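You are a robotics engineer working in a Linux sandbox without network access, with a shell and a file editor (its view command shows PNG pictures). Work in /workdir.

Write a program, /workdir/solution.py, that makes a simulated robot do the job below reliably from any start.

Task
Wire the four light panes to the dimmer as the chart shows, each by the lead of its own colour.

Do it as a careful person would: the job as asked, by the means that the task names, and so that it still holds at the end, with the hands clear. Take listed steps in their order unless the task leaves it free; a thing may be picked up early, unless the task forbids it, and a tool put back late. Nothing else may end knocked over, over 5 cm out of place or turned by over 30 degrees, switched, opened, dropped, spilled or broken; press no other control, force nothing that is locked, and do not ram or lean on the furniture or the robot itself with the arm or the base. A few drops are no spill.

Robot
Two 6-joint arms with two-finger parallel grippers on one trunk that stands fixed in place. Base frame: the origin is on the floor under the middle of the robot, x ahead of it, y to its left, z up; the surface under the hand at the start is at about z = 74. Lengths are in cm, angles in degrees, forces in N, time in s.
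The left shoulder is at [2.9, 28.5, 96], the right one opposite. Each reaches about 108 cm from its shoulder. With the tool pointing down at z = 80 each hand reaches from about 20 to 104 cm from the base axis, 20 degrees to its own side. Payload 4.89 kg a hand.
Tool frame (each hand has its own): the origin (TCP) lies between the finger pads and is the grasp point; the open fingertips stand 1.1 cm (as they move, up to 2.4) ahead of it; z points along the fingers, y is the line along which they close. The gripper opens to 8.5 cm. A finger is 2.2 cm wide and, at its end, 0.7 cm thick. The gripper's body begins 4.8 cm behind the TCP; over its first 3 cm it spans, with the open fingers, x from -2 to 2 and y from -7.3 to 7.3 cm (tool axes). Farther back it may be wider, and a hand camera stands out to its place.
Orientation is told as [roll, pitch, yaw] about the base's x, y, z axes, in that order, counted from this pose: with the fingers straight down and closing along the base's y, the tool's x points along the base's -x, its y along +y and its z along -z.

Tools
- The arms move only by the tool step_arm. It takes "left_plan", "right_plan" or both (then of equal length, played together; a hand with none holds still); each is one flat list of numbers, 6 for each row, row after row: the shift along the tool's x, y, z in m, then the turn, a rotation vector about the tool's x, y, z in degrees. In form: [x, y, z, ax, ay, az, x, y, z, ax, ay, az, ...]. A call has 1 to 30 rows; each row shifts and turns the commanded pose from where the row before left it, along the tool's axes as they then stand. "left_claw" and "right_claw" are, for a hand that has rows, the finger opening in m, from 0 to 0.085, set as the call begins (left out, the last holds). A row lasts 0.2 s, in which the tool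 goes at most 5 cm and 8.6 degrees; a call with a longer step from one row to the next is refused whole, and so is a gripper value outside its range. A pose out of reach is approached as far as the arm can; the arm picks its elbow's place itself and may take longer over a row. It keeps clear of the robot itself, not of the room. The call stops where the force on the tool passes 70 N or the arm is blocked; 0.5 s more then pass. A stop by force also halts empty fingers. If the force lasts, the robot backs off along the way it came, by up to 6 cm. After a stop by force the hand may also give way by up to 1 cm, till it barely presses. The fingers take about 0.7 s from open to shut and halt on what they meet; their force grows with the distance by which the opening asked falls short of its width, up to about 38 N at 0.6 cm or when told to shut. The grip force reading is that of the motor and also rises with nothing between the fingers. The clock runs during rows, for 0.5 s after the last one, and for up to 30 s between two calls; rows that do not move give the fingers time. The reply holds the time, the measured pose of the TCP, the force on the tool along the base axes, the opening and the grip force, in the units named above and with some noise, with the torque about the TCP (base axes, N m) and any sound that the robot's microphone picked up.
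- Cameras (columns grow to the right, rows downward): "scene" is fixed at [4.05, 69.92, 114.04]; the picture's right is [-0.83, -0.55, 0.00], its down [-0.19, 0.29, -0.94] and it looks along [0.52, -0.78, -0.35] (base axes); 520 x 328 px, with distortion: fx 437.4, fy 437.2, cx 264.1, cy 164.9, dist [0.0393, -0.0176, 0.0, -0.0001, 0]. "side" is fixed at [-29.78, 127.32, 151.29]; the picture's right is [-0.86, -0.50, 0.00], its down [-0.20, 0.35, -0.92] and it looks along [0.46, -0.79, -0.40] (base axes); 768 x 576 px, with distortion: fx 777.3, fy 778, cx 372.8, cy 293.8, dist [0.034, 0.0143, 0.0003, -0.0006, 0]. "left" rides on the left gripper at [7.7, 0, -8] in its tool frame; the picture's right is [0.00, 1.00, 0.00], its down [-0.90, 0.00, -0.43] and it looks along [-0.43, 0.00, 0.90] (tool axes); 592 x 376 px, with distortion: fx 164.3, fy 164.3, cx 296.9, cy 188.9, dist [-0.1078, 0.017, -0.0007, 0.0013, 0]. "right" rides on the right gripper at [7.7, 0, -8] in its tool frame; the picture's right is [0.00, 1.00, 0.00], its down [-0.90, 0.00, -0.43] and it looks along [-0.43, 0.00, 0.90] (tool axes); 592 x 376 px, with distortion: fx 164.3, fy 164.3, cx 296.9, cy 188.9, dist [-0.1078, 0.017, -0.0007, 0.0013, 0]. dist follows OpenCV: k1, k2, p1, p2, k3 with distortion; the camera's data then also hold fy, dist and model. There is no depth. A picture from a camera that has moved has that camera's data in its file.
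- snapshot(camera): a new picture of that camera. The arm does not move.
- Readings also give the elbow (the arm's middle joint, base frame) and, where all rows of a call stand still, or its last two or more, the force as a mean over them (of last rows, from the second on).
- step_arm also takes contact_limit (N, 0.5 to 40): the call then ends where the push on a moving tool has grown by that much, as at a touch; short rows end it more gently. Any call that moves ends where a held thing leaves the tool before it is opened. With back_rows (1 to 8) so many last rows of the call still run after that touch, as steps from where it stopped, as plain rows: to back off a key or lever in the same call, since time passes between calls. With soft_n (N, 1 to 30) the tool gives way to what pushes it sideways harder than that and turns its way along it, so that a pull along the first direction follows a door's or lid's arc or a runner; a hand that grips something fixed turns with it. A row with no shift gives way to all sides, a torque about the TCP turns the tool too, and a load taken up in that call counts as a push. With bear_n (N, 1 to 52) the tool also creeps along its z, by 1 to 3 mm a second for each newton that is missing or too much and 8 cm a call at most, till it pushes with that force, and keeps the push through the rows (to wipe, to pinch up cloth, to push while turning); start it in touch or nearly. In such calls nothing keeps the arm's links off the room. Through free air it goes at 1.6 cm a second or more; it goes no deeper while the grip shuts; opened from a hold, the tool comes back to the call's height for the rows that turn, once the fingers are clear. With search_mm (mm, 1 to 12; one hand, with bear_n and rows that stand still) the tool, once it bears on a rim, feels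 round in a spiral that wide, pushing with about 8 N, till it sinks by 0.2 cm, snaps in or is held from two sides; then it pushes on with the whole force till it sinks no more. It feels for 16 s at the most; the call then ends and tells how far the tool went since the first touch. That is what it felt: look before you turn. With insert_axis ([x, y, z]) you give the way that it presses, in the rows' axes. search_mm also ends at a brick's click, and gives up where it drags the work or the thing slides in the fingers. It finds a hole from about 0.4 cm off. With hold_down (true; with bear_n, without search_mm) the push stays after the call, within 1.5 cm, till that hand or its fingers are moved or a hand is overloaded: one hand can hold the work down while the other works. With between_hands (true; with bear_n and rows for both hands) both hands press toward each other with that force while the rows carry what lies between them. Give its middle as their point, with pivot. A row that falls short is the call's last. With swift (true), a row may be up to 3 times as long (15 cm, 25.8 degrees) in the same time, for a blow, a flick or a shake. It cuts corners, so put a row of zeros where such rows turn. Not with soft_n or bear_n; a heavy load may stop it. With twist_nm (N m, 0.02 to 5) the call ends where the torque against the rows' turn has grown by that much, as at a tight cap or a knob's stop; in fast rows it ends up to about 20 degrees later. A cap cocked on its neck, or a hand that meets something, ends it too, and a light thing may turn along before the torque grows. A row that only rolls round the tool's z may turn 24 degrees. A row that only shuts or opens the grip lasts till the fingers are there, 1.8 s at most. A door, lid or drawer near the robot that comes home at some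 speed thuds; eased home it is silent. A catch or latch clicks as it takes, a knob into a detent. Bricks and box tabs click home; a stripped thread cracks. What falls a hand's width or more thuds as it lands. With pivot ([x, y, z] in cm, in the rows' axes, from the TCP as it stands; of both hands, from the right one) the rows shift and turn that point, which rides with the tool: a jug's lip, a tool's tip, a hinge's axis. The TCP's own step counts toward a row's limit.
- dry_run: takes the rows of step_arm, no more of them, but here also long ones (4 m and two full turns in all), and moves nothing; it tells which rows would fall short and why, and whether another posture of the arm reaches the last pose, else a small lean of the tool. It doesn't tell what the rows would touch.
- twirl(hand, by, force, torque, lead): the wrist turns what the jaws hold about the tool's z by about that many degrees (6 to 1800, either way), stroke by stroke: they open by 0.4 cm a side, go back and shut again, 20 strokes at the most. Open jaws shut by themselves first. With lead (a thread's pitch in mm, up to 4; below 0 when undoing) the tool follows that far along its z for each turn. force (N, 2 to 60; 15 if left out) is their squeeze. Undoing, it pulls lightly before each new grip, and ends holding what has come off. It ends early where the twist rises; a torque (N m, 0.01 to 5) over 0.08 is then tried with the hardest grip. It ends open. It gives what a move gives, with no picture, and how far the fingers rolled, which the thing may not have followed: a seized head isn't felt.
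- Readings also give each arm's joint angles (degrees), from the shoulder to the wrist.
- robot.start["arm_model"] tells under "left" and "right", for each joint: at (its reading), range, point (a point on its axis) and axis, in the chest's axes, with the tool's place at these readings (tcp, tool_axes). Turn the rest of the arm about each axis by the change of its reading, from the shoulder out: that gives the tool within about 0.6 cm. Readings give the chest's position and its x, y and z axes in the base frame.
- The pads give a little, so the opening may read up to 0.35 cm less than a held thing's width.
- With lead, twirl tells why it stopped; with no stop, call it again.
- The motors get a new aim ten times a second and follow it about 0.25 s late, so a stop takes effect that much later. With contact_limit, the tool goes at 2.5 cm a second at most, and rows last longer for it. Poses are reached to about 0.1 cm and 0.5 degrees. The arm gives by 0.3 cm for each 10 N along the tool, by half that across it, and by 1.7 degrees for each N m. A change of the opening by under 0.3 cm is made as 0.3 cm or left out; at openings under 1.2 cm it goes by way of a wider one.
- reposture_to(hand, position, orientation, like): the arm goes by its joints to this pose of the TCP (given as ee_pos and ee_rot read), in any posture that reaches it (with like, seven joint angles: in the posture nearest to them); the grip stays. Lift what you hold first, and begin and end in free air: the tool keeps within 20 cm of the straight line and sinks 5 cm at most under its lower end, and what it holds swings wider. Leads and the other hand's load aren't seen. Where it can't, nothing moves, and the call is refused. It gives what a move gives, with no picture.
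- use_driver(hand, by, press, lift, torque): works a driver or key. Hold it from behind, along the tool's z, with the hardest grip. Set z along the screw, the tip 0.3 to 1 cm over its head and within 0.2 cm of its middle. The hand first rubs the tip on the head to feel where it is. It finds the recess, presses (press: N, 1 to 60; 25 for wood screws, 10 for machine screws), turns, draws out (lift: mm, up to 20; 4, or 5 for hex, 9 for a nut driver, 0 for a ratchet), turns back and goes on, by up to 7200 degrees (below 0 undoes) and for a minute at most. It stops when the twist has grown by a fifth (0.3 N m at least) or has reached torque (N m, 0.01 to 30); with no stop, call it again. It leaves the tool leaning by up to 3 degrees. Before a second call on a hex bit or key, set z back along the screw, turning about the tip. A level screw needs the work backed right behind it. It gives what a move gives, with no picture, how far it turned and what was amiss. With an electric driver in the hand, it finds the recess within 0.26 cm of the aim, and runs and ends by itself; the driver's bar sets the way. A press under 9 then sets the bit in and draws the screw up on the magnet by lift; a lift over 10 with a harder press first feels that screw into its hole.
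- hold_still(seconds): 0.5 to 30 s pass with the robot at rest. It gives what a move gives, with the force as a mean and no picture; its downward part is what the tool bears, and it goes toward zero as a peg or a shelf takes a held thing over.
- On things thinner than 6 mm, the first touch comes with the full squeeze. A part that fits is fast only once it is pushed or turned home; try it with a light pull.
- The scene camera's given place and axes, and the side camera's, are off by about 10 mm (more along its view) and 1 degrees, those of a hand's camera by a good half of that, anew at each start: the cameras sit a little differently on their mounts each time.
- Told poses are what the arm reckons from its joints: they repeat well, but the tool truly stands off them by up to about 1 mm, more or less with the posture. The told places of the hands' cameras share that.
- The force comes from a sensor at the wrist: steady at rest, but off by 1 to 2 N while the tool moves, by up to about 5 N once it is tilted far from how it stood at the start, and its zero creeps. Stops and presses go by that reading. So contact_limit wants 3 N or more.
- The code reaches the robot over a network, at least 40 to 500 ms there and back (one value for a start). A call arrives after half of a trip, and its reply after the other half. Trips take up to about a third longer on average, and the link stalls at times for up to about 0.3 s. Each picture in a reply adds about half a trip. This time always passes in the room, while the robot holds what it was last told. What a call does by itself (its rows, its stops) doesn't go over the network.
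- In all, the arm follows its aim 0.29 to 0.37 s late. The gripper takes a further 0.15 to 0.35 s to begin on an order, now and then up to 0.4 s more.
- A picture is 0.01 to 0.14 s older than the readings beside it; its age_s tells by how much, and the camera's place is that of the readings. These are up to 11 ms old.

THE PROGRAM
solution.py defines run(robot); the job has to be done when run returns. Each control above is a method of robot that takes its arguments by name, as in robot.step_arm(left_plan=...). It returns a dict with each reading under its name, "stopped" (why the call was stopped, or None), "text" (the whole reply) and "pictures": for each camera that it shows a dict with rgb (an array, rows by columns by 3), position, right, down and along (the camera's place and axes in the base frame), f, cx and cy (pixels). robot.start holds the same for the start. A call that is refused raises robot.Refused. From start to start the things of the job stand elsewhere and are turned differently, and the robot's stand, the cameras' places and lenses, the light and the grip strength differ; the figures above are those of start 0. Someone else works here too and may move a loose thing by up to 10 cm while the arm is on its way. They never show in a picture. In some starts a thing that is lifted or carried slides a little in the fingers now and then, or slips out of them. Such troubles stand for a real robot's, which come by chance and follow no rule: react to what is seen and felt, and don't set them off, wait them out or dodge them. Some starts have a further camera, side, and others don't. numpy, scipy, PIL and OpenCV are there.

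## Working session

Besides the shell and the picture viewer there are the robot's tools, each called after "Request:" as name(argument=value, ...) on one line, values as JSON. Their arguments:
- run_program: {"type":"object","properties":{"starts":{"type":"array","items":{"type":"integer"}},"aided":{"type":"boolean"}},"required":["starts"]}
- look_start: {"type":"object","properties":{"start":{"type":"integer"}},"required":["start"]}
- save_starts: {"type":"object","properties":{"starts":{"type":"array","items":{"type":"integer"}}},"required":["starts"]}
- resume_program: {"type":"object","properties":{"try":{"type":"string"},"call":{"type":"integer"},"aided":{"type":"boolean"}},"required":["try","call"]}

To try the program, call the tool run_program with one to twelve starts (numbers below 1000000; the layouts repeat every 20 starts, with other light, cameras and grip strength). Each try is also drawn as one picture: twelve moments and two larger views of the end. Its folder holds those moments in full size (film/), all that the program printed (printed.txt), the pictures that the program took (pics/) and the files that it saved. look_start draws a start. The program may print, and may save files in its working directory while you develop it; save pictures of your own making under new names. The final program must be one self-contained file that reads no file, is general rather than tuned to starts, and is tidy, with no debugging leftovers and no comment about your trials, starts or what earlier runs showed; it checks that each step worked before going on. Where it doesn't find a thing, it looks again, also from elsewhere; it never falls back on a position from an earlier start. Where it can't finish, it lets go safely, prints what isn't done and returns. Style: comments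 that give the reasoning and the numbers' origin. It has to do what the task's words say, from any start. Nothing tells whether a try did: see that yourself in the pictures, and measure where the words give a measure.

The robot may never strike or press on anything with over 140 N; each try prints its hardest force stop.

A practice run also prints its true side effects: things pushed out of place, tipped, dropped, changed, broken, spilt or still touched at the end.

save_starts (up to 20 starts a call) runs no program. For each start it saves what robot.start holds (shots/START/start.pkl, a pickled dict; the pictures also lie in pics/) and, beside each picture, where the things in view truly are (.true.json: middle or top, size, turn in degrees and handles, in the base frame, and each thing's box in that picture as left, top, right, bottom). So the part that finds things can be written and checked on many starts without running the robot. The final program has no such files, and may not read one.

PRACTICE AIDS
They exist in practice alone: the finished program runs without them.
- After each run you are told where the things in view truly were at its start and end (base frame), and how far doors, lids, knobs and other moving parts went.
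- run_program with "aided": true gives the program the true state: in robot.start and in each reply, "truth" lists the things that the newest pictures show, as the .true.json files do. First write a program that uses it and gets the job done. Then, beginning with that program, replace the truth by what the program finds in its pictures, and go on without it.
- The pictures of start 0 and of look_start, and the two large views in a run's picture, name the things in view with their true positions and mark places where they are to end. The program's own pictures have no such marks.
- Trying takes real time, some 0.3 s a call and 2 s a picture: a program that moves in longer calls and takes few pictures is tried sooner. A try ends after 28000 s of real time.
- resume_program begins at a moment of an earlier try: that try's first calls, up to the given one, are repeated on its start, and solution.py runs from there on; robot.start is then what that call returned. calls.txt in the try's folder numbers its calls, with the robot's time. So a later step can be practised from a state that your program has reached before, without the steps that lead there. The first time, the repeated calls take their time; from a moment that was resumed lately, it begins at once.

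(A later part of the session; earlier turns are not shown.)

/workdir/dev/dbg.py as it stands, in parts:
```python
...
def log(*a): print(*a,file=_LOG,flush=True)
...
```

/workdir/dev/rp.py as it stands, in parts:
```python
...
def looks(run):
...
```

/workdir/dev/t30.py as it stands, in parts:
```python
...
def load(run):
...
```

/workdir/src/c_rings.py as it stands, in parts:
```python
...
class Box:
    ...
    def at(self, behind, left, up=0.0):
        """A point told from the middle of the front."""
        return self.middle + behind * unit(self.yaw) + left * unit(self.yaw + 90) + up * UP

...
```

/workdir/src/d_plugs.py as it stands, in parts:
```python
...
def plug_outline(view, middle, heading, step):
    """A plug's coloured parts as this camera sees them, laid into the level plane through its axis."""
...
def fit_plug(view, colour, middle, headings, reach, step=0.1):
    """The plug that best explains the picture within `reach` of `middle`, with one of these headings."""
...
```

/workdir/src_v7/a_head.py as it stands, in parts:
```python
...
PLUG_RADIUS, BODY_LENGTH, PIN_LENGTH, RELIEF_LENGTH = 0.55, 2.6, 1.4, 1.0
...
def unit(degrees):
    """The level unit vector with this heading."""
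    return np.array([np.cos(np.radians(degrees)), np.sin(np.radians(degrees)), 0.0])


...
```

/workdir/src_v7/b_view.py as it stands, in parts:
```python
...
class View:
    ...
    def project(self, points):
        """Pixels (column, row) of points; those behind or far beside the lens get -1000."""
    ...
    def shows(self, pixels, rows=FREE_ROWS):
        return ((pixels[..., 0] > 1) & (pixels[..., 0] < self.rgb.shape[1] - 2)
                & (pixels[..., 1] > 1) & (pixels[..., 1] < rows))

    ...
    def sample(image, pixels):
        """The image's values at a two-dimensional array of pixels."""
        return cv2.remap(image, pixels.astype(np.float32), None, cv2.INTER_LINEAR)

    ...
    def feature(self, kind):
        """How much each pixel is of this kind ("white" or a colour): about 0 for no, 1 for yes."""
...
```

```bash
cd /workdir && cat src/b_view.py src/c_rings.py; cat dev/pic.py
```

```text
# ---------------------------------------------------------------- pictures

class Camera:
    """What is learnt about a hand camera: the error of its told mount (shift and turn in its own
    axes), and the colour in which it sees the bare table."""

    def __init__(self):
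        self.mount = np.zeros(6)
        self.white = None


class View:
    """One picture of a hand camera."""

    FREE_ROWS = 200     # the gripper fills the picture from about here down

    def __init__(self, picture, camera):
        self.picture, self.camera = picture, camera
        self.axes = np.array([picture["right"], picture["down"], picture["along"]], float)
        self.told_place = np.array(picture["position"], float)
        self.rgb = np.asarray(picture["rgb"], np.float32)
        self._features = {}
        if camera.white is None:
            camera.white = self.table_colour()

    @property
    def place(self):
        return self.told_place + self.camera.mount[:3] @ self.axes

    def project(self, points):
        """Pixels (column, row) of points; those behind or far beside the lens get -1000."""
        mount = self.camera.mount
        turn = Rotation.from_rotvec(mount[3:], degrees=True).as_matrix()
        q = ((points - self.told_place) @ self.axes.T - mount[:3]) @ turn
        depth = np.maximum(q[..., 2], 0.5)
        x, y = q[..., 0] / depth, q[..., 1] / depth
        k1, k2, p1, p2, k3 = self.picture["dist"]
        r2 = x * x + y * y
        gain = 1 + r2 * (k1 + r2 * (k2 + r2 * k3))
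        column = self.picture["f"] * (x * gain + 2 * p1 * x * y + p2 * (r2 + 2 * x * x)) + self.picture["cx"]
        row = self.picture["fy"] * (y * gain + p1 * (r2 + 2 * y * y) + 2 * p2 * x * y) + self.picture["cy"]
        return np.where(((q[..., 2] > 0.5) & (r2 < 7))[..., None], np.stack([column, row], -1), -1000.0)

    def shows(self, pixels, rows=FREE_ROWS):
        return ((pixels[..., 0] > 1) & (pixels[..., 0] < self.rgb.shape[1] - 2)
                & (pixels[..., 1] > 1) & (pixels[..., 1] < rows))

    @staticmethod
    def sample(image, pixels):
        """The image's values at a two-dimensional array of pixels."""
        return cv2.remap(image, pixels.astype(np.float32), None, cv2.INTER_LINEAR)

    def table_colour(self):
        """Dividing by this cancels the camera's brightness and cast. A camera's first picture is mostly
        bare table, so the median of the lighter half leaves out leads, boxes and shadows."""
        x, y = np.meshgrid(np.arange(26.0, 56.0, 0.7), np.arange(-36.0, 36.0, 0.7))
        pixels = self.project(np.stack([x, y, np.full_like(x, TABLE_Z)], -1))
        seen = self.sample(self.rgb, pixels)[self.shows(pixels)]
        light = seen.sum(1)
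        return np.median(seen[light >= np.median(light)], axis=0)

    def chroma(self):
        """Each pixel's chroma as a complex number whose angle is the hue; shade leaves it unchanged."""
        if "chroma" not in self._features:
            r, g, b = np.moveaxis(self.rgb / self.camera.white, -1, 0)
            total = r + g + b + 0.1     # the 0.1 keeps the grain of black areas from counting as colour
            self._features["chroma"] = ((r - g) + 1.155j * ((r + g) / 2 - b)) / total
        return self._features["chroma"]

    def feature(self, kind):
        """How much each pixel is of this kind ("white" or a colour): about 0 for no, 1 for yes."""
        if kind not in self._features:
            if kind == "white":
                image = (self.rgb / self.camera.white).min(-1)
            else:
                hue, usual = COLOURS[kind]
                chroma = self.chroma() * np.exp(-1j * np.radians(hue))
                # Red and amber are only 32 degrees apart, so their share falls to nothing 22 degrees off.
                strict = 2.5 if kind in ("red", "amber") else 1.0
                image = np.clip((chroma.real - strict * np.maximum(np.abs(chroma.imag) - 0.015, 0)) / usual, 0, 1.2)
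            self._features[kind] = image.astype(np.float32)
        return self._features[kind]


# ---------------------------------------------------------------- the dimmer and the screens

CLEAR_BOX = 0.3     # a box in plain view scores 0.4 to 0.85 in the search, anything else under 0.3


class Box:
    """The dimmer or a screen. `middle` lies on its front between the sockets, `yaw` is the way
    in which plugs go in, and `kinds` are its rings from the robot's left to its right."""

    def __init__(self, kinds, middle, yaw):
        self.kinds, self.middle, self.yaw = kinds, np.array(middle, float), yaw
        self.is_dimmer = len(kinds) == 4
        self.width = DIMMER_WIDTH if self.is_dimmer else SCREEN_WIDTH
        pitch = DIMMER_PITCH if self.is_dimmer else SCREEN_PITCH
        self.offsets = pitch * ((len(kinds) - 1) / 2 - np.arange(len(kinds)))
        self.plugged = {}       # socket index -> colour of the plug in it

    def at(self, behind, left, up=0.0):
        """A point told from the middle of the front."""
        return self.middle + behind * unit(self.yaw) + left * unit(self.yaw + 90) + up * UP

    def socket(self, index):
        return self.at(0.0, self.offsets[index])


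def ring_radii(kind):
    """A ring's inner and outer radius."""
    return (0.55, 0.85) if kind == "white" else (0.55, 1.05)


def ring_image(view, kind):
    """An image in which rings of this kind stand out from the front that they are printed on."""
    if kind == "white":
        return view.feature(kind)
    # The wood is of nearly the hue of red and amber, so a soft measure of likeness is used here.
    hue, usual = COLOURS[kind]
    chroma = view.chroma() * np.exp(-1j * np.radians(hue))
    return ((chroma.real - np.abs(chroma.imag)) / usual).astype(np.float32)


def socket_map(view, kind, plug, xs, ys):
    """For each place (x, y) at the sockets' height: how clearly a socket that faces the robot shows
    there, by its ring or, if `plug` names a colour, by the plug in it."""
    x, y = np.meshgrid(xs, ys, indexing="ij")
    centres = np.stack([x, y, np.full_like(x, TABLE_Z + SOCKET_HEIGHT)], -1)
    # Over a ring's width the projection is as good as linear.
    middle = view.project(centres)
    across = view.project(centres + [0.0, 1.0, 0.0]) - middle
    upward = view.project(centres + UP) - middle
    if plug:
        body = [view.sample(view.feature(plug), view.project(centres - [out, 0.0, 0.0]) + aside * across)
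                for out, aside in itertools.product((0.6, 1.3, 2.0), (-0.3, 0.3))]
        clear = 0.4 * np.sort(body, axis=0)[1]      # 0.4 is a usual ring's contrast
    else:
        image = ring_image(view, kind)
        inner, outer = ring_radii(kind)
        contrasts = []
        for angle in np.radians(np.arange(0, 360, 30)):
            spoke = np.cos(angle) * across + np.sin(angle) * upward
            on, inside, outside = (view.sample(image, middle + radius * spoke)
                                   for radius in ((inner + outer) / 2, 0.3 * inner, outer + 0.4))
            contrasts.append(on - np.maximum(inside, outside))
        clear = np.sort(contrasts, axis=0)[2:6].mean(0)     # a cord may hide a spoke or two
    whole = view.shows(middle + 1.3 * upward, View.FREE_ROWS + 10) & view.shows(middle - 1.3 * upward)
    return np.where(whole, np.maximum(clear, 0), 0).astype(np.float32)


def match_ring(view, kind, centre, yaw, reach, plugged=False):
    """The pixel of the ring within `reach` of `centre`, empty or with a plug in it, or None."""
    step = 0.04
    inner, outer = ring_radii(kind)
    half = int((outer + 0.35) / step)
    down, aside = step * np.mgrid[-half:half + 1, -half:half + 1]
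    shape = (np.hypot(down, aside) > inner) & (np.hypot(down, aside) < outer)
    sight = centre - view.place
    if plugged:
        # The plug's body hides a band of the front. It is dark beside a white ring, and of a piece with a coloured one.
        slant = np.array([-sight[2], sight @ unit(yaw + 90)]) / (sight @ unit(yaw))
        out = np.clip((down * slant[0] + aside * slant[1]) / (slant @ slant), 0, BODY_LENGTH)
        shape[np.hypot(down - out * slant[0], aside - out * slant[1]) < PLUG_RADIUS] = kind != "white"
    pixel = np.linalg.norm(sight) / view.picture["f"]
    template = cv2.GaussianBlur(shape.astype(np.float32), (0, 0), 0.7 * pixel / step)
    n = half + int(reach / step)
    down, aside = step * np.mgrid[-n:n + 1, -n:n + 1]
    pixels = view.project(centre + aside[..., None] * unit(yaw + 90) - down[..., None] * UP)
    fit = cv2.matchTemplate(view.sample(ring_image(view, kind), pixels), template, cv2.TM_CCOEFF_NORMED)
    i, j = np.unravel_index(np.argmax(fit), fit.shape)
    whole = view.shows(pixels[i:i + 2 * half + 1:half, j:j + 2 * half + 1:half], View.FREE_ROWS + 15).all()
    if fit[i, j] < 0.7 or not whole or not (0 < i < len(fit) - 1 and 0 < j < len(fit) - 1):
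        return None
    di, dj = ((a - c) / (2 * (a - 2 * b + c)) for a, b, c in (fit[i - 1:i + 2, j], fit[i, j - 1:j + 2]))
    return view.project(centre + step * ((j + dj + half - n) * unit(yaw + 90) - (i + di + half - n) * UP))


def search_box(view, kinds, known=None, maps=None):
    """The best fitting pose of a box with these rings, as (score, Box). A `known` box is looked for, with its
    plugs, only 13 cm round its last place: nobody moves a thing by more than 10. `maps` keeps the work done."""
    dx, dy = 0.25, 0.12     # the view is less sharp in depth
    xs, ys = np.arange(38.0, 78.0, dx), np.arange(-52.0, 52.0, dy)
    maps = {} if maps is None else maps
    box = Box(kinds, [0, 0, TABLE_Z + SOCKET_HEIGHT], 0.0)
    keys = [(kind, known and known.plugged.get(index)) for index, kind in enumerate(kinds)]
    for key in set(keys) - set(maps):
        # The root evens out strong and faint rings; widening the peaks allows for the camera's error.
        maps[key] = cv2.GaussianBlur(cv2.dilate(np.sqrt(socket_map(view, *key, xs, ys)), np.ones((3, 5))), (0, 0), 1.0)
    allowed = np.hypot(xs[:, None] - known.middle[0], ys[None, :] - known.middle[1]) < 13 if known else 1.0
    best = (0.0, box)
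    for yaw, scale in itertools.product(np.arange(-44, 45, 2.0) + (known.yaw if known else 0.0), (0.94, 1.0, 1.06)):
        shifted = []
        for key, offset in zip(keys, box.offsets):
            x, y, _ = scale * offset * unit(yaw + 90)
            shift = np.float32([[1, 0, -y / dy], [0, 1, -x / dx]])
            shifted.append(cv2.warpAffine(maps[key], shift, (len(ys), len(xs)), flags=cv2.INTER_NEAREST))
        score = (0.7 * np.min(shifted, axis=0) + 0.3 * np.mean(shifted, axis=0)) * allowed
        i, j = np.unravel_index(np.argmax(score), score.shape)
        if score[i, j] > best[0]:
            best = (float(score[i, j]), Box(kinds, [xs[i], ys[j], box.middle[2]], float(yaw)))
    return best


def find_boxes(views):
    """The dimmer and the two screens, whichever colours share a screen; None if one is not seen clearly."""
    maps = [{} for _ in views]

    def clear_fits(orders):
        fits = (search_box(view, kinds, maps=done) for kinds in orders for view, done in zip(views, maps))
        return [(score, box) for score, box in fits if score > CLEAR_BOX]

    # From afar a red ring half passes for amber and a blue one for green; but two screens do not stand in one place.
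    screens = [(score + other_score, box, other) for (score, box), (other_score, other)
               in itertools.combinations(clear_fits(itertools.permutations(COLOURS, 2)), 2)
               if not set(box.kinds) & set(other.kinds) and np.linalg.norm(box.middle - other.middle) > SCREEN_WIDTH / 2]
    dimmers = clear_fits([("white",) * 4])
    if not (dimmers and screens):
        return None
    return [box for fits in (dimmers, screens) for box in max(fits, key=lambda fit: fit[0])[1:]]


def sight_rings(views, boxes, reach):
    """All the rings that these views show near their expected places: (view, box, index, pixel)."""
    sightings = []
    for view, box in itertools.product(views, boxes):
        for index, kind in enumerate(box.kinds):
            to_camera = view.place - box.socket(index)
            distance = np.linalg.norm(to_camera)
            # Rings that are far off or seen at a glancing angle are only a few pixels across.
            if distance < 45 and -to_camera @ unit(box.yaw) > 0.4 * distance:
                pixel = match_ring(view, kind, box.socket(index), box.yaw, reach, index in box.plugged)
                if pixel is not None:
                    sightings.append((view, box, index, pixel))
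    return sightings


def search_rings(views, boxes):
    """The same for cameras that are not calibrated yet. Their error could pass one ring off
    as the next, so each picture is first searched for the box as a whole."""
    sightings = []
    for view, box in itertools.product(views, boxes):
        score, found = search_box(view, box.kinds, box)
        if score > CLEAR_BOX:
            sightings += [(view, box, index, pixel) for _, _, index, pixel in sight_rings([view], [found], 1.2)]
    return sightings


def adjust(sightings, boxes, mounts=(), yaw_doubt=20.0):
    """Fit the boxes' poses, and these camera mounts, to the sightings. Gives the misses in pixels."""
    def place(values):
        for k, box in enumerate(boxes):
            box.middle, box.yaw = values[4 * k:4 * k + 3].copy(), values[4 * k + 3]
        for k, mount in enumerate(mounts):
            mount[:] = values[4 * len(boxes) + 6 * k:][:6]

    def misses():
        return np.array([view.project(box.socket(index)) - pixel for view, box, index, pixel in sightings])

    def residuals(values):
        place(values)
        miss = misses() / scatter
        miss /= (1 + (miss ** 2).sum(1, keepdims=True) / 9) ** 0.25     # outliers count for less
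        return np.concatenate([miss.ravel(), (values - expected) / doubt])

    # An empty ring is matched to about 0.3 pixels, one with a plug in it five times less well.
    scatter = np.array([[1.5 if index in box.plugged else 0.3] for _, box, index, _ in sightings])
    start = np.concatenate([[*box.middle, box.yaw] for box in boxes] + list(mounts))
    expected = np.concatenate([[*box.middle[:2], TABLE_Z + SOCKET_HEIGHT, box.yaw] for box in boxes]
                              + [np.zeros(6)] * len(mounts))
    doubt = np.array([5.0, 5.0, 0.07, yaw_doubt] * len(boxes) + [0.6] * 6 * len(mounts))
    place(least_squares(residuals, start, x_scale=doubt).x)
    return np.linalg.norm(misses(), axis=1)

# pic.py run scale cols call...: tiles the pictures of these calls (upper part), enlarged
import sys,re,glob,os,cv2,numpy as np
run=sys.argv[1]; sc=float(sys.argv[2]); cols=int(sys.argv[3])
fs=[f for f in sorted(glob.glob(f'/workdir/runs/{run}/pics/*.png'),key=lambda f:int(os.path.basename(f).split('_')[0])) if not os.path.basename(f).startswith('000') and ('left' in f or 'right' in f)]
calls=[int(m.group(1)) for m in re.finditer(r'#(\d+) snap',open(f'/workdir/runs/{run}/log.txt').read())]
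assert len(fs)==len(calls),(len(fs),len(calls))
T=[]
for a in sys.argv[4:]:
    c=int(a.rstrip('c')); k=int(np.argmin(np.abs(np.array(calls)-c))); im=cv2.imread(fs[k])
    im=cv2.resize(im[100:250,197:397],None,fx=sc*2.96,fy=sc*2.96*260/444,interpolation=cv2.INTER_CUBIC) if a.endswith('cc') else cv2.resize(im[95:225,149:445],None,fx=2*sc,fy=2*sc,interpolation=cv2.INTER_CUBIC) if a.endswith('c') else cv2.resize(im[:260],None,fx=sc,fy=sc,interpolation=cv2.INTER_CUBIC)
    cv2.putText(im,f'#{calls[k]}',(3,14),0,.5,(0,255,255),1); T.append(im)
T+=[T[0]*0]*(-len(T)%cols)
cv2.imwrite('/tmp/a.png',np.vstack([np.hstack(T[i:i+cols]) for i in range(0,len(T),cols)]))
```

```bash
cd /workdir && python dev/pic.py 050_start259 1.2 2 41 45 63 67 133 137
```

```text
(no output)
```

View /tmp/a.png

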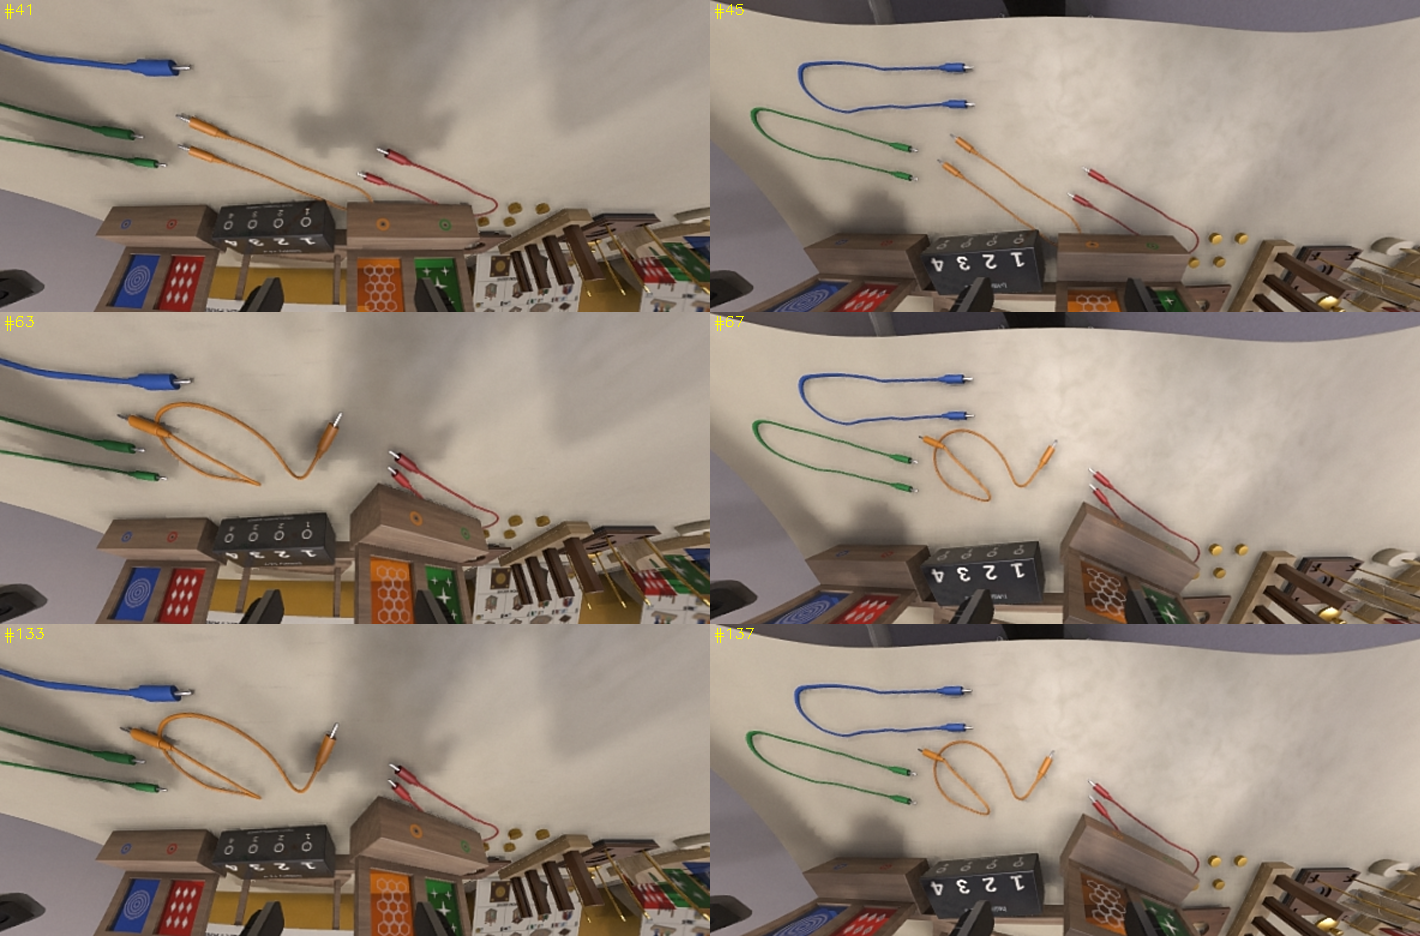

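```bash
cd /workdir && for d in runs/*_start19 runs/*_start39 runs/*_start59 runs/*_start79 runs/*_start239 runs/*_start259; do [ -f $d/log.txt ] && { echo "== $d"; grep -E "^> draw_out|TROUBLE|^> lift_screen" $d/log.txt | cut -c1-120 | head -8; grep -E "follow_box" $d/log.txt | awk '{print $4,$5,$6}' | awk '!s[$1]++{first[$1]=$0} {last[$1]=$0} END{for(k in first) print first[k], "->", last[k]}'; }; done 2>/dev/null | tail -90
```

```text
== runs/022_start19
> draw_out (Box(green [54.30,18.43,78.32] -1.4 []) red [54.0,21.8,74.2])
> lift_screen (left [60.60,18.28,93.85][0,0,-91])
> draw_out (Box(green [54.51,18.46,78.33] -1.4 []) amber [53.9,11.6,74.2])
> lift_screen (left [60.81,18.30,93.86][0,0,-91])
> draw_out (Box(green [54.76,18.49,78.30] -1.5 []) red [54.5,22.4,74.2])
> lift_screen (left [61.05,18.33,93.83][0,0,-91])
> draw_out (Box(green [55.56,18.36,78.32] -0.3 []) amber [55.1,11.8,74.2])
> lift_screen (left [61.86,18.33,93.85][0,0,-90])
Box(green [54.30,18.43,78.32] -1.4 -> Box(green [56.40,18.39,78.29] -1.1
Box(red [54.64,-28.41,78.26] 0.8 -> Box(red [54.67,-28.42,78.22] 0.5
Box(white [54.36,-5.59,78.24] 5.9 -> Box(white [52.59,-8.35,78.21] 21.8
== runs/023_start19
> draw_out (Box(white [54.39,-5.59,78.20] 6.0 []) amber [53.1,2.9,74.1])
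> draw_out (Box(white [54.37,-5.57,78.17] 6.2 []) amber [52.9,3.9,74.1])
! TROUBLE in brace : the left hand has no free way
! TROUBLE in draw_out : the left hand has no free way
> draw_out (Box(white [54.37,-5.57,78.15] 6.2 []) amber [52.9,3.9,74.0])
! TROUBLE in brace : the left hand has no free way
! TROUBLE in draw_out : the left hand has no free way
> draw_out (Box(green [54.22,18.42,78.29] -1.3 []) red [53.9,22.5,74.2])
Box(green [54.31,18.44,78.30] -1.1 -> Box(green [53.81,18.12,78.18] -0.8
Box(red [54.71,-28.41,78.20] 0.4 -> Box(red [54.61,-28.40,78.26] 1.0
Box(white [54.39,-5.59,78.20] 6.0 -> Box(white [54.34,-5.59,78.16] 6.1
== runs/024_start19
> draw_out (Box(white [54.37,-5.58,78.20] 5.9 []) amber [53.1,2.8,74.1])
> draw_out (Box(green [54.28,18.43,78.28] -1.0 []) red [53.9,22.0,74.2])
> lift_screen (left Box(green [54.28,18.43,78.28] -1.0 []) [60.57,18.32,93.81][0,0,89])
> draw_out (Box(green [54.11,18.24,78.25] -0.3 []) amber [53.7,11.4,74.1])
> lift_screen (left Box(green [54.11,18.24,78.25] -0.3 []) [60.41,18.21,93.78][0,0,90])
! TROUBLE in find_hole : the pin did not find the socket
! TROUBLE in plug_in : the pin did not find the socket
Box(green [54.30,18.43,78.29] -1.2 -> Box(green [53.91,18.00,78.27] 0.4
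Box(red [54.70,-28.38,78.19] 0.6 -> Box(red [54.47,-28.48,78.27] 0.8
Box(white [54.37,-5.58,78.20] 5.9 -> Box(white [54.29,-5.62,78.27] 6.1
== runs/025_start39
> draw_out (Box(white [54.29,-5.63,78.28] 5.8 []) amber [53.1,2.6,74.2])
> draw_out (Box(green [54.34,18.41,78.33] -1.7 []) red [54.0,21.9,74.2])
> lift_screen (left Box(green [54.34,18.41,78.33] -1.7 []) [60.64,18.22,93.86][0,0,88])
> draw_out (Box(green [54.02,18.37,78.28] -1.9 []) amber [53.4,11.2,74.2])
> lift_screen (left Box(green [54.02,18.37,78.28] -1.9 []) [60.32,18.16,93.81][0,0,88])
! TROUBLE in carry : a cord holds the hand back
! TROUBLE in carry : a cord holds the hand back
Box(green [54.31,18.38,78.35] -1.6 -> Box(green [53.82,18.46,78.27] -1.7
Box(red [54.62,-28.43,78.26] 0.6 -> Box(red [54.46,-28.44,78.27] 0.5
Box(white [54.29,-5.63,78.28] 5.8 -> Box(white [54.32,-5.65,78.27] 6.4
== runs/027_start39
> draw_out (Box(white [54.30,-5.69,78.26] 5.9 []) amber [53.0,2.7,74.1])
> draw_out (Box(green [54.34,18.37,78.31] -1.4 []) red [54.0,21.8,74.2])
> lift_screen (left Box(green [54.34,18.37,78.31] -1.4 []) [60.63,18.22,93.84][0,0,89])
> draw_out (Box(green [54.05,18.36,78.28] -1.5 []) amber [53.5,11.3,74.2])
> lift_screen (left Box(green [54.05,18.36,78.28] -1.5 []) [60.34,18.19,93.81][0,0,88])
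Box(green [54.29,18.31,78.32] -1.6 -> Box(green [53.68,18.38,78.27] -1.2
Box(red [54.62,-28.49,78.25] 0.7 -> Box(red [54.42,-28.49,78.27] 0.5
Box(white [54.30,-5.69,78.26] 5.9 -> Box(white [54.24,-5.60,78.27] 5.7
== runs/035_start79
> draw_out (Box(white [54.33,-5.50,78.25] 5.7 []) amber [53.1,2.8,74.1])
> draw_out (Box(green [54.35,18.51,78.35] -1.8 []) red [54.1,21.9,74.2])
> lift_screen (left Box(green [54.35,18.51,78.35] -1.8 []) [60.65,18.32,93.88][0,0,88])
> draw_out (Box(green [54.48,18.51,78.29] -1.7 []) amber [53.9,11.6,74.2])
> lift_screen (left Box(green [54.48,18.51,78.29] -1.7 []) [60.77,18.32,93.82][0,0,88])
! TROUBLE in take : the fingers shut to 0.0 cm, which is not the plug's width
Box(green [54.35,18.52,78.35] -1.6 -> Box(green [54.16,18.47,78.27] -0.6
Box(red [54.61,-28.29,78.21] 0.3 -> Box(red [54.45,-28.25,78.27] -0.0
Box(white [54.33,-5.50,78.25] 5.7 -> Box(white [54.20,-5.48,78.25] 5.7
== runs/047_start239
> draw_out (Box(white [54.37,-5.62,78.24] 5.6 []) amber [53.2,2.6,74.1])
> draw_out (Box(white [54.33,-5.59,78.21] 5.8 []) amber [52.9,4.3,74.1])
> draw_out (Box(white [54.42,-5.54,78.20] 5.5 []) amber [53.1,4.4,74.1])
> draw_out (Box(green [54.42,18.42,78.35] -2.0 []) red [54.1,21.7,74.2])
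> lift_screen (left Box(green [54.42,18.42,78.35] -2.0 []) [60.72,18.20,93.88][0,0,88])
> draw_out (Box(green [54.62,18.40,78.29] -2.3 []) amber [53.9,10.8,74.2])
> lift_screen (left Box(green [54.62,18.40,78.29] -2.3 []) [60.92,18.15,93.82][0,0,88])
! TROUBLE in carry : a cord holds the hand back
Box(green [54.47,18.42,78.35] -2.1 -> Box(green [54.43,18.34,78.26] -1.9
Box(red [54.53,-28.42,78.21] -0.3 -> Box(red [54.38,-28.39,78.26] -0.2
Box(white [54.37,-5.62,78.24] 5.6 -> Box(white [54.02,-5.50,78.26] 3.5
== runs/050_start259
> draw_out (Box(white [54.37,-5.56,78.27] 5.8 []) amber [53.1,2.6,74.1])
> draw_out (Box(green [54.35,18.42,78.35] -1.4 []) amber [54.1,26.2,74.2])
> lift_screen (left Box(green [54.35,18.42,78.35] -1.4 []) [60.65,18.27,93.88][0,0,89])
! TROUBLE in lift_screen : the screen's frame is not where it was expected
! TROUBLE in draw_out : the screen's frame is not where it was expected
> draw_out (Box(green [54.35,18.42,78.35] -1.4 []) amber [54.1,26.2,74.2])
> lift_screen (left Box(green [54.35,18.42,78.35] -1.4 []) [60.65,18.27,93.88][0,0,89])
! TROUBLE in lift_screen : the screen's frame is not where it was expected
Box(green [54.35,18.42,78.35] -1.4 -> Box(green [50.37,20.86,78.27] -24.2
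Box(red [54.70,-28.37,78.24] 0.5 -> Box(red [54.52,-28.34,78.26] 0.1
Box(white [54.37,-5.56,78.27] 5.8 -> Box(white [54.27,-5.53,78.24] 5.3
```

```bash
cd /workdir && grep -l "^> draw_out" runs/04[0-9]_*/log.txt runs/050_*/log.txt | while read f; do echo "$f $(grep -c '^> draw_out' $f) $(grep '^> draw_out' $f | awk '{print $3,$7}' | tr '\n' ' ')"; done; cat dev/mkw7.py; cat dev/t30.py dev/t32.py
```

```text
runs/042_start200/log.txt 2 (Box(white red (Box(white 3]) 
runs/042_start205/log.txt 1 (Box(green red 
runs/042_start207/log.txt 1 (Box(green red 
runs/042_start208/log.txt 1 (Box(green amber 
runs/042_start210/log.txt 1 (Box(red green 
runs/042_start214/log.txt 1 (Box(red green 
runs/047_start228/log.txt 1 (Box(green amber 
runs/047_start232/log.txt 1 (Box(red green 
runs/047_start234/log.txt 1 (Box(red green 
runs/047_start236/log.txt 2 (Box(white red (Box(green 0]) 
runs/047_start239/log.txt 5 (Box(white amber (Box(white amber (Box(white amber (Box(green red (Box(green amber 
runs/048_start245/log.txt 1 (Box(green red 
runs/048_start247/log.txt 1 (Box(green red 
runs/048_start248/log.txt 1 (Box(green amber 
runs/048_start250/log.txt 1 (Box(red green 
runs/048_start254/log.txt 1 (Box(red green 
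runs/050_start252/log.txt 1 (Box(red green 
runs/050_start256/log.txt 1 (Box(white red 
runs/050_start259/log.txt 7 (Box(white amber (Box(green amber (Box(green amber (Box(green amber (Box(green red (Box(green 1]) (Box(green 1]) 
runs/050_start274/log.txt 1 (Box(red green 
runs/050_start286/log.txt 1 (Box(red blue 
# mkw7.py run:call ... -> dev/w7.py, a resume harness with the job's state at these calls
import sys,pickle,re,numpy as np
C=[]
for a in sys.argv[1:]:
    run,call=a.split(':'); call=int(call)
    L=pickle.load(open(f'/workdir/runs/{run}/looks.pkl','rb'))
    k=min(range(len(L)),key=lambda k:abs(L[k][0][0][1]-call)); vs,bs,_=L[k]
    t=float([l for l in open(f'/workdir/runs/{run}/calls.txt') if l.split()[0]==str(call)][0].split()[1])
    near=27.5 if bs[0][1][0]>57.3 else 22.5
    C.append((t,[(v[2].tolist(),v[3].tolist()) for v in vs[:2]],[(b[0],b[1].tolist(),float(b[2]),b[3]) for b in bs],near))
open('/workdir/dev/w7.py','w').write(f'''
CASES={C!r}
def _run(robot):
    J=Job(robot)
    _,cams,bs,J.edge=min(CASES,key=lambda c:abs(c[0]-robot.start['t']))
    for h,(m,w) in zip(HANDS,cams): J.cameras[h].mount[:]=m; J.cameras[h].white=np.array(w,np.float32)
    for k,m,y,p in bs: J.boxes.append(Box(k,m,y)); J.boxes[-1].plugged=p
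    J.wanted=[(J.boxes[0],i,c) for i,c in enumerate(('red','green','blue','amber'))]+[(b,i,c) for b in J.boxes[1:] for i,c in enumerate(b.kinds)]
    try: J.wire()
    except Trouble as t: print('Giving up:',t)
    J.stand_clear(); J.report()
''')
import sys,pickle,json,glob,os,re,numpy as np,cv2
exec(''.join(open(f).read() for f in sorted(glob.glob('/workdir/src/[a-x]_*.py'))))
def load(run):
    fs=[f for f in sorted(glob.glob(f'/workdir/runs/{run}/pics/*.png'),key=lambda f:int(os.path.basename(f).split('_')[0])) if not os.path.basename(f).startswith('000') and ('left' in f or 'right' in f)]
    for vs,bs,truth in pickle.load(open(f'/workdir/runs/{run}/looks.pkl','rb')):
        views=[]
        for k,call,mount,white in vs:
            p=json.load(open(fs[k][:-4]+'.json')); p=p.get('camera',p); p['rgb']=cv2.imread(fs[k])[...,::-1]
            c=Camera(); c.mount=mount; c.white=white; views.append(View(p,c))
        boxes=[]
        for k,m,y,pl in bs: boxes.append(Box(k,m,y)); boxes[-1].plugged=pl
        yield vs[0][1],views,boxes,truth
if __name__=='__main__':
    run,colour,lo,hi=sys.argv[1],sys.argv[2],int(sys.argv[3]),int(sys.argv[4]); x,y=map(float,sys.argv[5:7]); T=[]
    for call,views,boxes,_ in load(run):
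        if lo<=call<=hi:
            print(call,[[(p.middle[:2].round(1).tolist(),round(p.heading),round(p.score,2)) for p in find_plugs(v,colour,boxes)] for v in views],'=>',[(p.middle[:2].round(1).tolist(),round(p.score,2)) for p in loose_plugs(views,colour,boxes)])
            X,Y=np.meshgrid(x+np.arange(6,-6,-.05),y+np.arange(8,-8,-.05),indexing='ij'); P=np.stack([X,Y,X*0+74.55],-1)
            T.append(np.hstack([v.sample(v.rgb,v.project(P)) for v in views]))
    cv2.imwrite('/tmp/a.png',np.vstack(T[:4])[...,::-1])
import sys
sys.argv=sys.argv
exec(open('/workdir/dev/t30.py').read().split("if __name__")[0])
def at_call(run,call):
    fs=[f for f in sorted(glob.glob(f'/workdir/runs/{run}/pics/*.png'),key=lambda f:int(os.path.basename(f).split('_')[0])) if not os.path.basename(f).startswith('000') and ('left' in f or 'right' in f)]
    calls=[int(m.group(1)) for m in re.finditer(r'#(\d+) snap',open(f'/workdir/runs/{run}/log.txt').read())]
    last=None
    for c,views,boxes,_ in load(run):
        if c>call: break
        last=(views,boxes)
    f=fs[calls.index(call)]
    p=json.load(open(f[:-4]+'.json')); p=p.get('camera',p); p['rgb']=cv2.imread(f)[...,::-1]
    return View(p,last[0][0 if 'left' in f else 1].camera),last[1]
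if __name__=='__main__':
  for call in map(int,sys.argv[3:]):
    v,boxes=at_call(sys.argv[1],call); box=boxes[int(sys.argv[2])]
    print(call,box.kinds,box.middle,box.yaw,box.plugged)
    print(' direct',[(i,p.round(1),v.project(box.socket(i)).round(1)) for _,_,i,p in sight_rings([v],[box],1.5)])
    s,f=search_box(v,box.kinds,box); f.plugged=box.plugged
    print(' search',s,f.middle,f.yaw,[(i,p.round(1)) for _,_,i,p in sight_rings([v],[f],1.5)])
```

```bash
cd /workdir && cat > dev/t40.py <<'EOF'
# stand-out of seated plugs in the saved looks
import sys
exec(open('/workdir/dev/t30.py').read().split("if __name__")[0])
from multiprocessing import Pool
def rear_fit(view,box,index,colour,front=0.3):
    step=0.05; n=20
    middle=box.at(-BODY_LENGTH/2,box.offsets[index]); heading=box.yaw
    outline=plug_outline(view,middle,heading,step)[:int((3.0+front)/step)]
    along,aside=np.meshgrid(-3.0+step*np.arange(-n-10,outline.shape[0]+n-10),-1.3+step*np.arange(-8,outline.shape[1]+8),indexing='ij')
    patch=view.sample(view.feature(colour),view.project(middle+along[...,None]*unit(heading)+aside[...,None]*unit(heading+90)))
    fit=cv2.matchTemplate(patch,outline,cv2.TM_CCOEFF_NORMED)
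    i,j=np.unravel_index(np.argmax(fit),fit.shape)
    return -(i-n-10)*step,float(fit[i,j])
def do(run):
    R=[]
    for call,views,boxes,_ in load(run):
        for b,box in enumerate(boxes):
            for index,colour in box.plugged.items():
                r=[]
                for v in views:
                    m=box.at(-BODY_LENGTH/2,box.offsets[index])
                    if not v.shows(v.project(m)): r+=[np.nan]*5; continue
                    p=fit_plug(v,colour,m-0.3*unit(box.yaw),[box.yaw],0.8,0.05)
                    r+=[(m-p.middle)@unit(box.yaw),p.score,*rear_fit(v,box,index,colour),np.linalg.norm(v.place-m)]
                R.append((run,call,b,index,colour,np.array(r).reshape(4,5)))
    return R
if __name__=='__main__':
    runs=[os.path.basename(os.path.dirname(f)) for p in sys.argv[1:] for f in sorted(glob.glob(f'/workdir/runs/{p}*/looks.pkl'))]
    with Pool(os.cpu_count()) as P: R=sum(P.map(do,runs),[])
    pickle.dump(R,open('/tmp/t40.pkl','wb')); print(len(R))
EOF
nproc; time python dev/t40.py 047_ 048_ 050_
```

```text
2
2649
real	0m40.844s
user	0m56.735s
sys	0m1.320s
```

```bash
cd /workdir && cat > dev/t41.py <<'EOF'
import pickle,numpy as np
R=pickle.load(open('/tmp/t40.pkl','rb'))
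np.set_printoptions(precision=2,suppress=True,linewidth=200)
for name,sel in (('dimmer',lambda r:r[2]==0),('screen',lambda r:r[2]>0)):
    A=np.array([r[5] for r in R if sel(r) and r[0]!='050_start274' and r[0]!='050_start260'])
    for k,lab in ((0,'fit_plug'),(2,'rear')):
        for vs,l in (([0,1],'front'),([2,3],'above')):
            X=A[:,vs].reshape(-1,5); X=X[np.isfinite(X[:,0])&(X[:,4]<42)]
            g=X[:,k+1]>0.75
            print(name,lab,l,len(X),'good',g.mean().round(2),'pct',np.percentile(X[g,k],[0.1,1,10,50,90,99,99.9]))
for r in R:
    if r[0]=='050_start274' and r[2]==0 and r[4]=='green': print(r[1],r[5][:,2],r[5][:,3],r[5][:,0])
EOF
python dev/t41.py | awk 'NR<=16 || NR%6==0'; python dev/t41.py | tail -3
```

```text
dimmer fit_plug front 1788 good 0.99 pct [-0.45 -0.07  0.05  0.2   0.4   0.57  0.75]
dimmer fit_plug above 1145 good 1.0 pct [-0.5  -0.5  -0.45 -0.1   0.    0.1   0.15]
dimmer rear front 1788 good 0.99 pct [-0.5 -0.4  0.1  0.6  1.5  1.5  1.5]
dimmer rear above 1145 good 1.0 pct [-0.5  -0.5  -0.4  -0.1   0.2   0.6   0.75]
screen fit_plug front 1216 good 0.91 pct [-0.5  -0.5  -0.5  -0.5  -0.4  -0.1   0.04]
screen fit_plug above 852 good 0.92 pct [-0.5  -0.5  -0.5  -0.3  -0.1   0.15  0.41]
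screen rear front 1216 good 0.99 pct [-0.5  -0.5  -0.5   0.15  0.9   1.5   1.5 ]
screen rear above 852 good 1.0 pct [-0.5  -0.5  -0.3  -0.05  0.55  0.75  0.86]
416 [0.65 0.6   nan  nan] [0.97 0.96  nan  nan] [0.3 0.3 nan nan]
435 [0.5  0.15  nan  nan] [0.96 0.96  nan  nan] [0.15 0.1   nan  nan]
454 [0.6 0.1 nan nan] [0.96 0.95  nan  nan] [0.15 0.1   nan  nan]
473 [0.6 0.1 nan nan] [0.96 0.95  nan  nan] [0.15 0.1   nan  nan]
492 [0.4  0.15  nan  nan] [0.97 0.95  nan  nan] [0.1 0.1 nan nan]
511 [0.65 0.15  nan  nan] [0.96 0.95  nan  nan] [0.15 0.05  nan  nan]
530 [0.5  0.25  nan  nan] [0.96 0.96  nan  nan] [0.15 0.1   nan  nan]
549 [0.6 0.2 nan nan] [0.96 0.95  nan  nan] [0.1 0.1 nan nan]
588 [0.8  0.15  nan  nan] [0.96 0.95  nan  nan] [0.15 0.1   nan  nan]
702 [0.7 0.2 nan nan] [0.96 0.96  nan  nan] [0.2 0.1 nan nan]
816 [0.7  0.15  nan  nan] [0.96 0.95  nan  nan] [0.15 0.1   nan  nan]
930 [0.65 0.25  nan  nan] [0.97 0.96  nan  nan] [0.15 0.1   nan  nan]
1044 [0.7 0.3 nan nan] [0.97 0.95  nan  nan] [0.1 0.1 nan nan]
1158 [0.8 0.3 nan nan] [0.97 0.95  nan  nan] [0.2 0.1 nan nan]
1272 [0.8 0.3 nan nan] [0.97 0.95  nan  nan] [0.2 0.1 nan nan]
1386 [0.8  0.25  nan  nan] [0.97 0.95  nan  nan] [0.2 0.2 nan nan]
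1501 [0.85 0.25  nan  nan] [0.97 0.96  nan  nan] [0.25 0.15  nan  nan]
1615 [0.7 0.4 nan nan] [0.96 0.93  nan  nan] [0.25 0.35  nan  nan]
1729 [0.65 0.25  nan  nan] [0.96 0.94  nan  nan] [0.3  0.25  nan  nan]
1843 [0.6 0.2 nan nan] [0.96 0.94  nan  nan] [0.3  0.25  nan  nan]
1957 [0.7  0.45  nan  nan] [0.96 0.94  nan  nan] [0.4  0.35  nan  nan]
1957 [0.7  0.45  nan  nan] [0.96 0.94  nan  nan] [0.4  0.35  nan  nan]
1977 [1.5 1.2 nan nan] [0.78 0.94  nan  nan] [-0.25  0.9    nan   nan]
2076 [1.1 1.1 nan nan] [0.95 0.95  nan  nan] [0.85 0.9   nan  nan]
```

```bash
cd /workdir && for d in runs/050_*; do echo $d $(tail -1 $d/printed.txt) $(grep snap $d/log.txt | tail -1) $(grep "follow_box True Box(white" $d/log.txt | tail -1 | cut -c18-); done; sed -n '/#1957/,/#1977/p' runs/050_start274/log.txt | cut -c1-170
```

```text
runs/050_start251 calls 493 real 1069 #491 snap right Box(white [55.06,-5.25,78.25] 1.3 [0, 1, 2, 3])
runs/050_start252 calls 504 real 966 #502 snap right Box(white [53.34,0.72,78.25] -6.3 [1, 0, 2, 3])
runs/050_start253 calls 442 real 902 #440 snap right Box(white [55.08,-9.53,78.25] -2.7 [0, 1, 2, 3])
runs/050_start255 calls 540 real 1133 #538 snap right Box(white [54.04,0.27,78.26] -0.5 [1, 0, 3, 2])
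runs/050_start256 calls 498 real 1050 #496 snap right Box(white [58.78,0.80,78.25] 2.5 [3, 1, 0, 2])
runs/050_start257 calls 474 real 944 #472 snap right Box(white [54.80,0.47,78.25] -10.8 [1, 0, 2, 3])
runs/050_start258 calls 447 real 851 #445 snap right Box(white [54.90,0.83,78.26] -9.6 [1, 0, 3, 2])
runs/050_start259 calls 819 real 1677 #817 snap right Box(white [54.27,-5.53,78.24] 5.3 [1, 2, 0, 3])
runs/050_start260 calls 438 real 859 #429 snap right Box(white [59.69,-0.30,78.25] -0.9 [])
runs/050_start266 calls 621 real 1159 #619 snap right Box(white [57.64,0.73,78.25] -4.8 [1, 0, 3, 2])
runs/050_start274 calls 2083 real 4293 #2081 snap right Box(white [60.06,-0.31,78.26] 3.5 [0, 3, 2, 1])
runs/050_start286 calls 624 real 1266 #622 snap right Box(white [57.65,0.73,78.24] -5.0 [1, 0, 3, 2])
  #1957 snap left
  #1958 snap right
< follow_box True Box(white [60.09,-0.31,78.26] 3.5 [0, 3, 2, 1])
< follow_box True Box(red [55.84,-23.44,78.26] 3.2 [0, 1])
< follow_box True Box(green [60.76,23.62,78.27] 2.3 [1])
  #1959 t4164/4009 L 8r [47.03,13.69,98.03] [-0.2,-0.2,-0.1] F[2.4,0.3,1.4] g8.52 {'left_claw': 0.085} 
  #1960 t4167/4010 R 8r [47.04,-14.28,97.96] [-0.1,0.0,0.0] F[-1.6,0.0,-1.0] g8.52 {'right_claw': 0.085} 
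  #1961 snap left
  #1962 snap right
< choose None 
> haul_in (red)
< haul_in False 
> haul_in (amber)
< haul_in False 
> haul_in (green)
> take (Grasp(left green [27.89,6.15] h185 s0.00 to=None [31.88,6.50,77.86] [0,0,5] o4.4 CORD))
  #1963 t4171/4013 R 11r [35.86,-38.00,117.95] [0.2,0.2,0.1] F[-1.3,0.6,-1.3] g2.2 {'right_claw': 0.022} 
  #1964 t4173/4014 L 8r [31.83,6.55,86.36] [0.4,0.1,4.7] F[2.5,0.4,1.3] g4.4 {'left_claw': 0.044} 
  #1965 t4177/4015 L 3r [31.86,6.43,78.69] [0.0,0.0,5.2] F[2.3,0.4,1.3] g4.4 {'cl': 6} 
  #1966 t4179/4016 L 5r [31.84,6.49,77.85] [0.0,0.0,5.2] F[1.9,0.4,1.1] g4.4 {'cl': 4} 
  #1967 t4180/4018 L 1r [31.84,6.49,77.85] [0.0,0.0,5.2] F[2.2,0.5,1.2] g0.24 {'left_claw': 0.0} 
> put_down (fn)
  #1968 t4194/4043 L 14r [45.75,20.27,84.92] [-0.1,0.3,35.5] F[1.9,-0.4,1.5] g0.24 {'cl': 4.5} 
  #1969 t4197/4050 L 6r [49.58,24.24,84.89] [-0.4,0.1,45.0] F[2.5,-1.4,0.8] g0.24 {'cl': 4.5} STOP row 4 (left hand): limit
  #1970 t4200/4055 L 3r [45.66,20.36,85.04] [0.3,0.0,35.9] F[1.7,0.4,1.2] g0.24 {'cl': 10} 
! TROUBLE in carry : a cord holds the hand back
  #1971 t4204/4061 L 4r [45.69,20.31,79.11] [-0.2,0.2,35.9] F[1.9,0.1,1.0] g0.24 {'cl': 4.5} 
  #1972 t4206/4063 L 6r [45.64,20.39,78.02] [-0.2,-0.2,35.9] F[1.5,0.4,1.2] g0.24 {'cl': 4} 
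  #1973 t4207/4066 L 1r [45.63,20.39,78.02] [-0.2,-0.2,35.9] F[1.5,0.1,1.4] g4.4 {'left_claw': 0.044} 
< haul_in True 
  #1974 t4208/4068 L 2r [45.67,20.32,84.96] [-0.3,-0.2,35.9] F[2.0,0.3,0.4] g4.4  
> look_over ((47 14 24))
  #1975 t4212/4076 L 13r [44.09,13.72,90.99] [0.4,-39.7,-0.4] F[1.0,2.3,0.9] g8.48 {'left_claw': 0.085} 
  #1976 t4215/4080 R 12r [44.03,-14.29,90.99] [0.2,-39.7,-0.1] F[-1.8,-1.7,-0.4] g8.52 {'right_claw': 0.085} 
  #1977 snap left
```

```bash
cd /workdir && python - <<'EOF'
import glob,re
n=l=0; per={}
for f in sorted(glob.glob('runs/04[78]_*/log.txt')+glob.glob('runs/050_*/log.txt')):
    t=open(f).read().split('> look_over')[1:]
    for s in t:
        fb=re.findall(r'< follow_box (\w+) Box\(\w+ \S+ \S+ (\[.*?\])\)',s)[:3]
        n+=1
        if any(a=='False' for a,_ in fb):
            l+=1; per.setdefault(f[5:17],[]).append([b for a,b in fb if a=='False'])
print(n,l)
for k,v in per.items(): print(k,v[:12])
EOF
cat dev/ed.py
```

```text
633 5
050_start259 [['[]'], ['[]'], ['[]'], ['[]'], ['[]']]
def sub(p,*pairs):
    p='/workdir/src/'+p; s=open(p).read()
    for a,b in pairs:
        assert s.count(a)==1,(p,a,s.count(a))
        s=s.replace(a,b)
    open(p,'w').write(s)
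def between(p,a,b,new):
    p='/workdir/src/'+p; s=open(p).read()
    assert s.count(a)==1,(p,a,s.count(a))
    i=s.index(a); j=s.index(b,i) if b else len(s)
    open(p,'w').write(s[:i]+new+s[j:])
```

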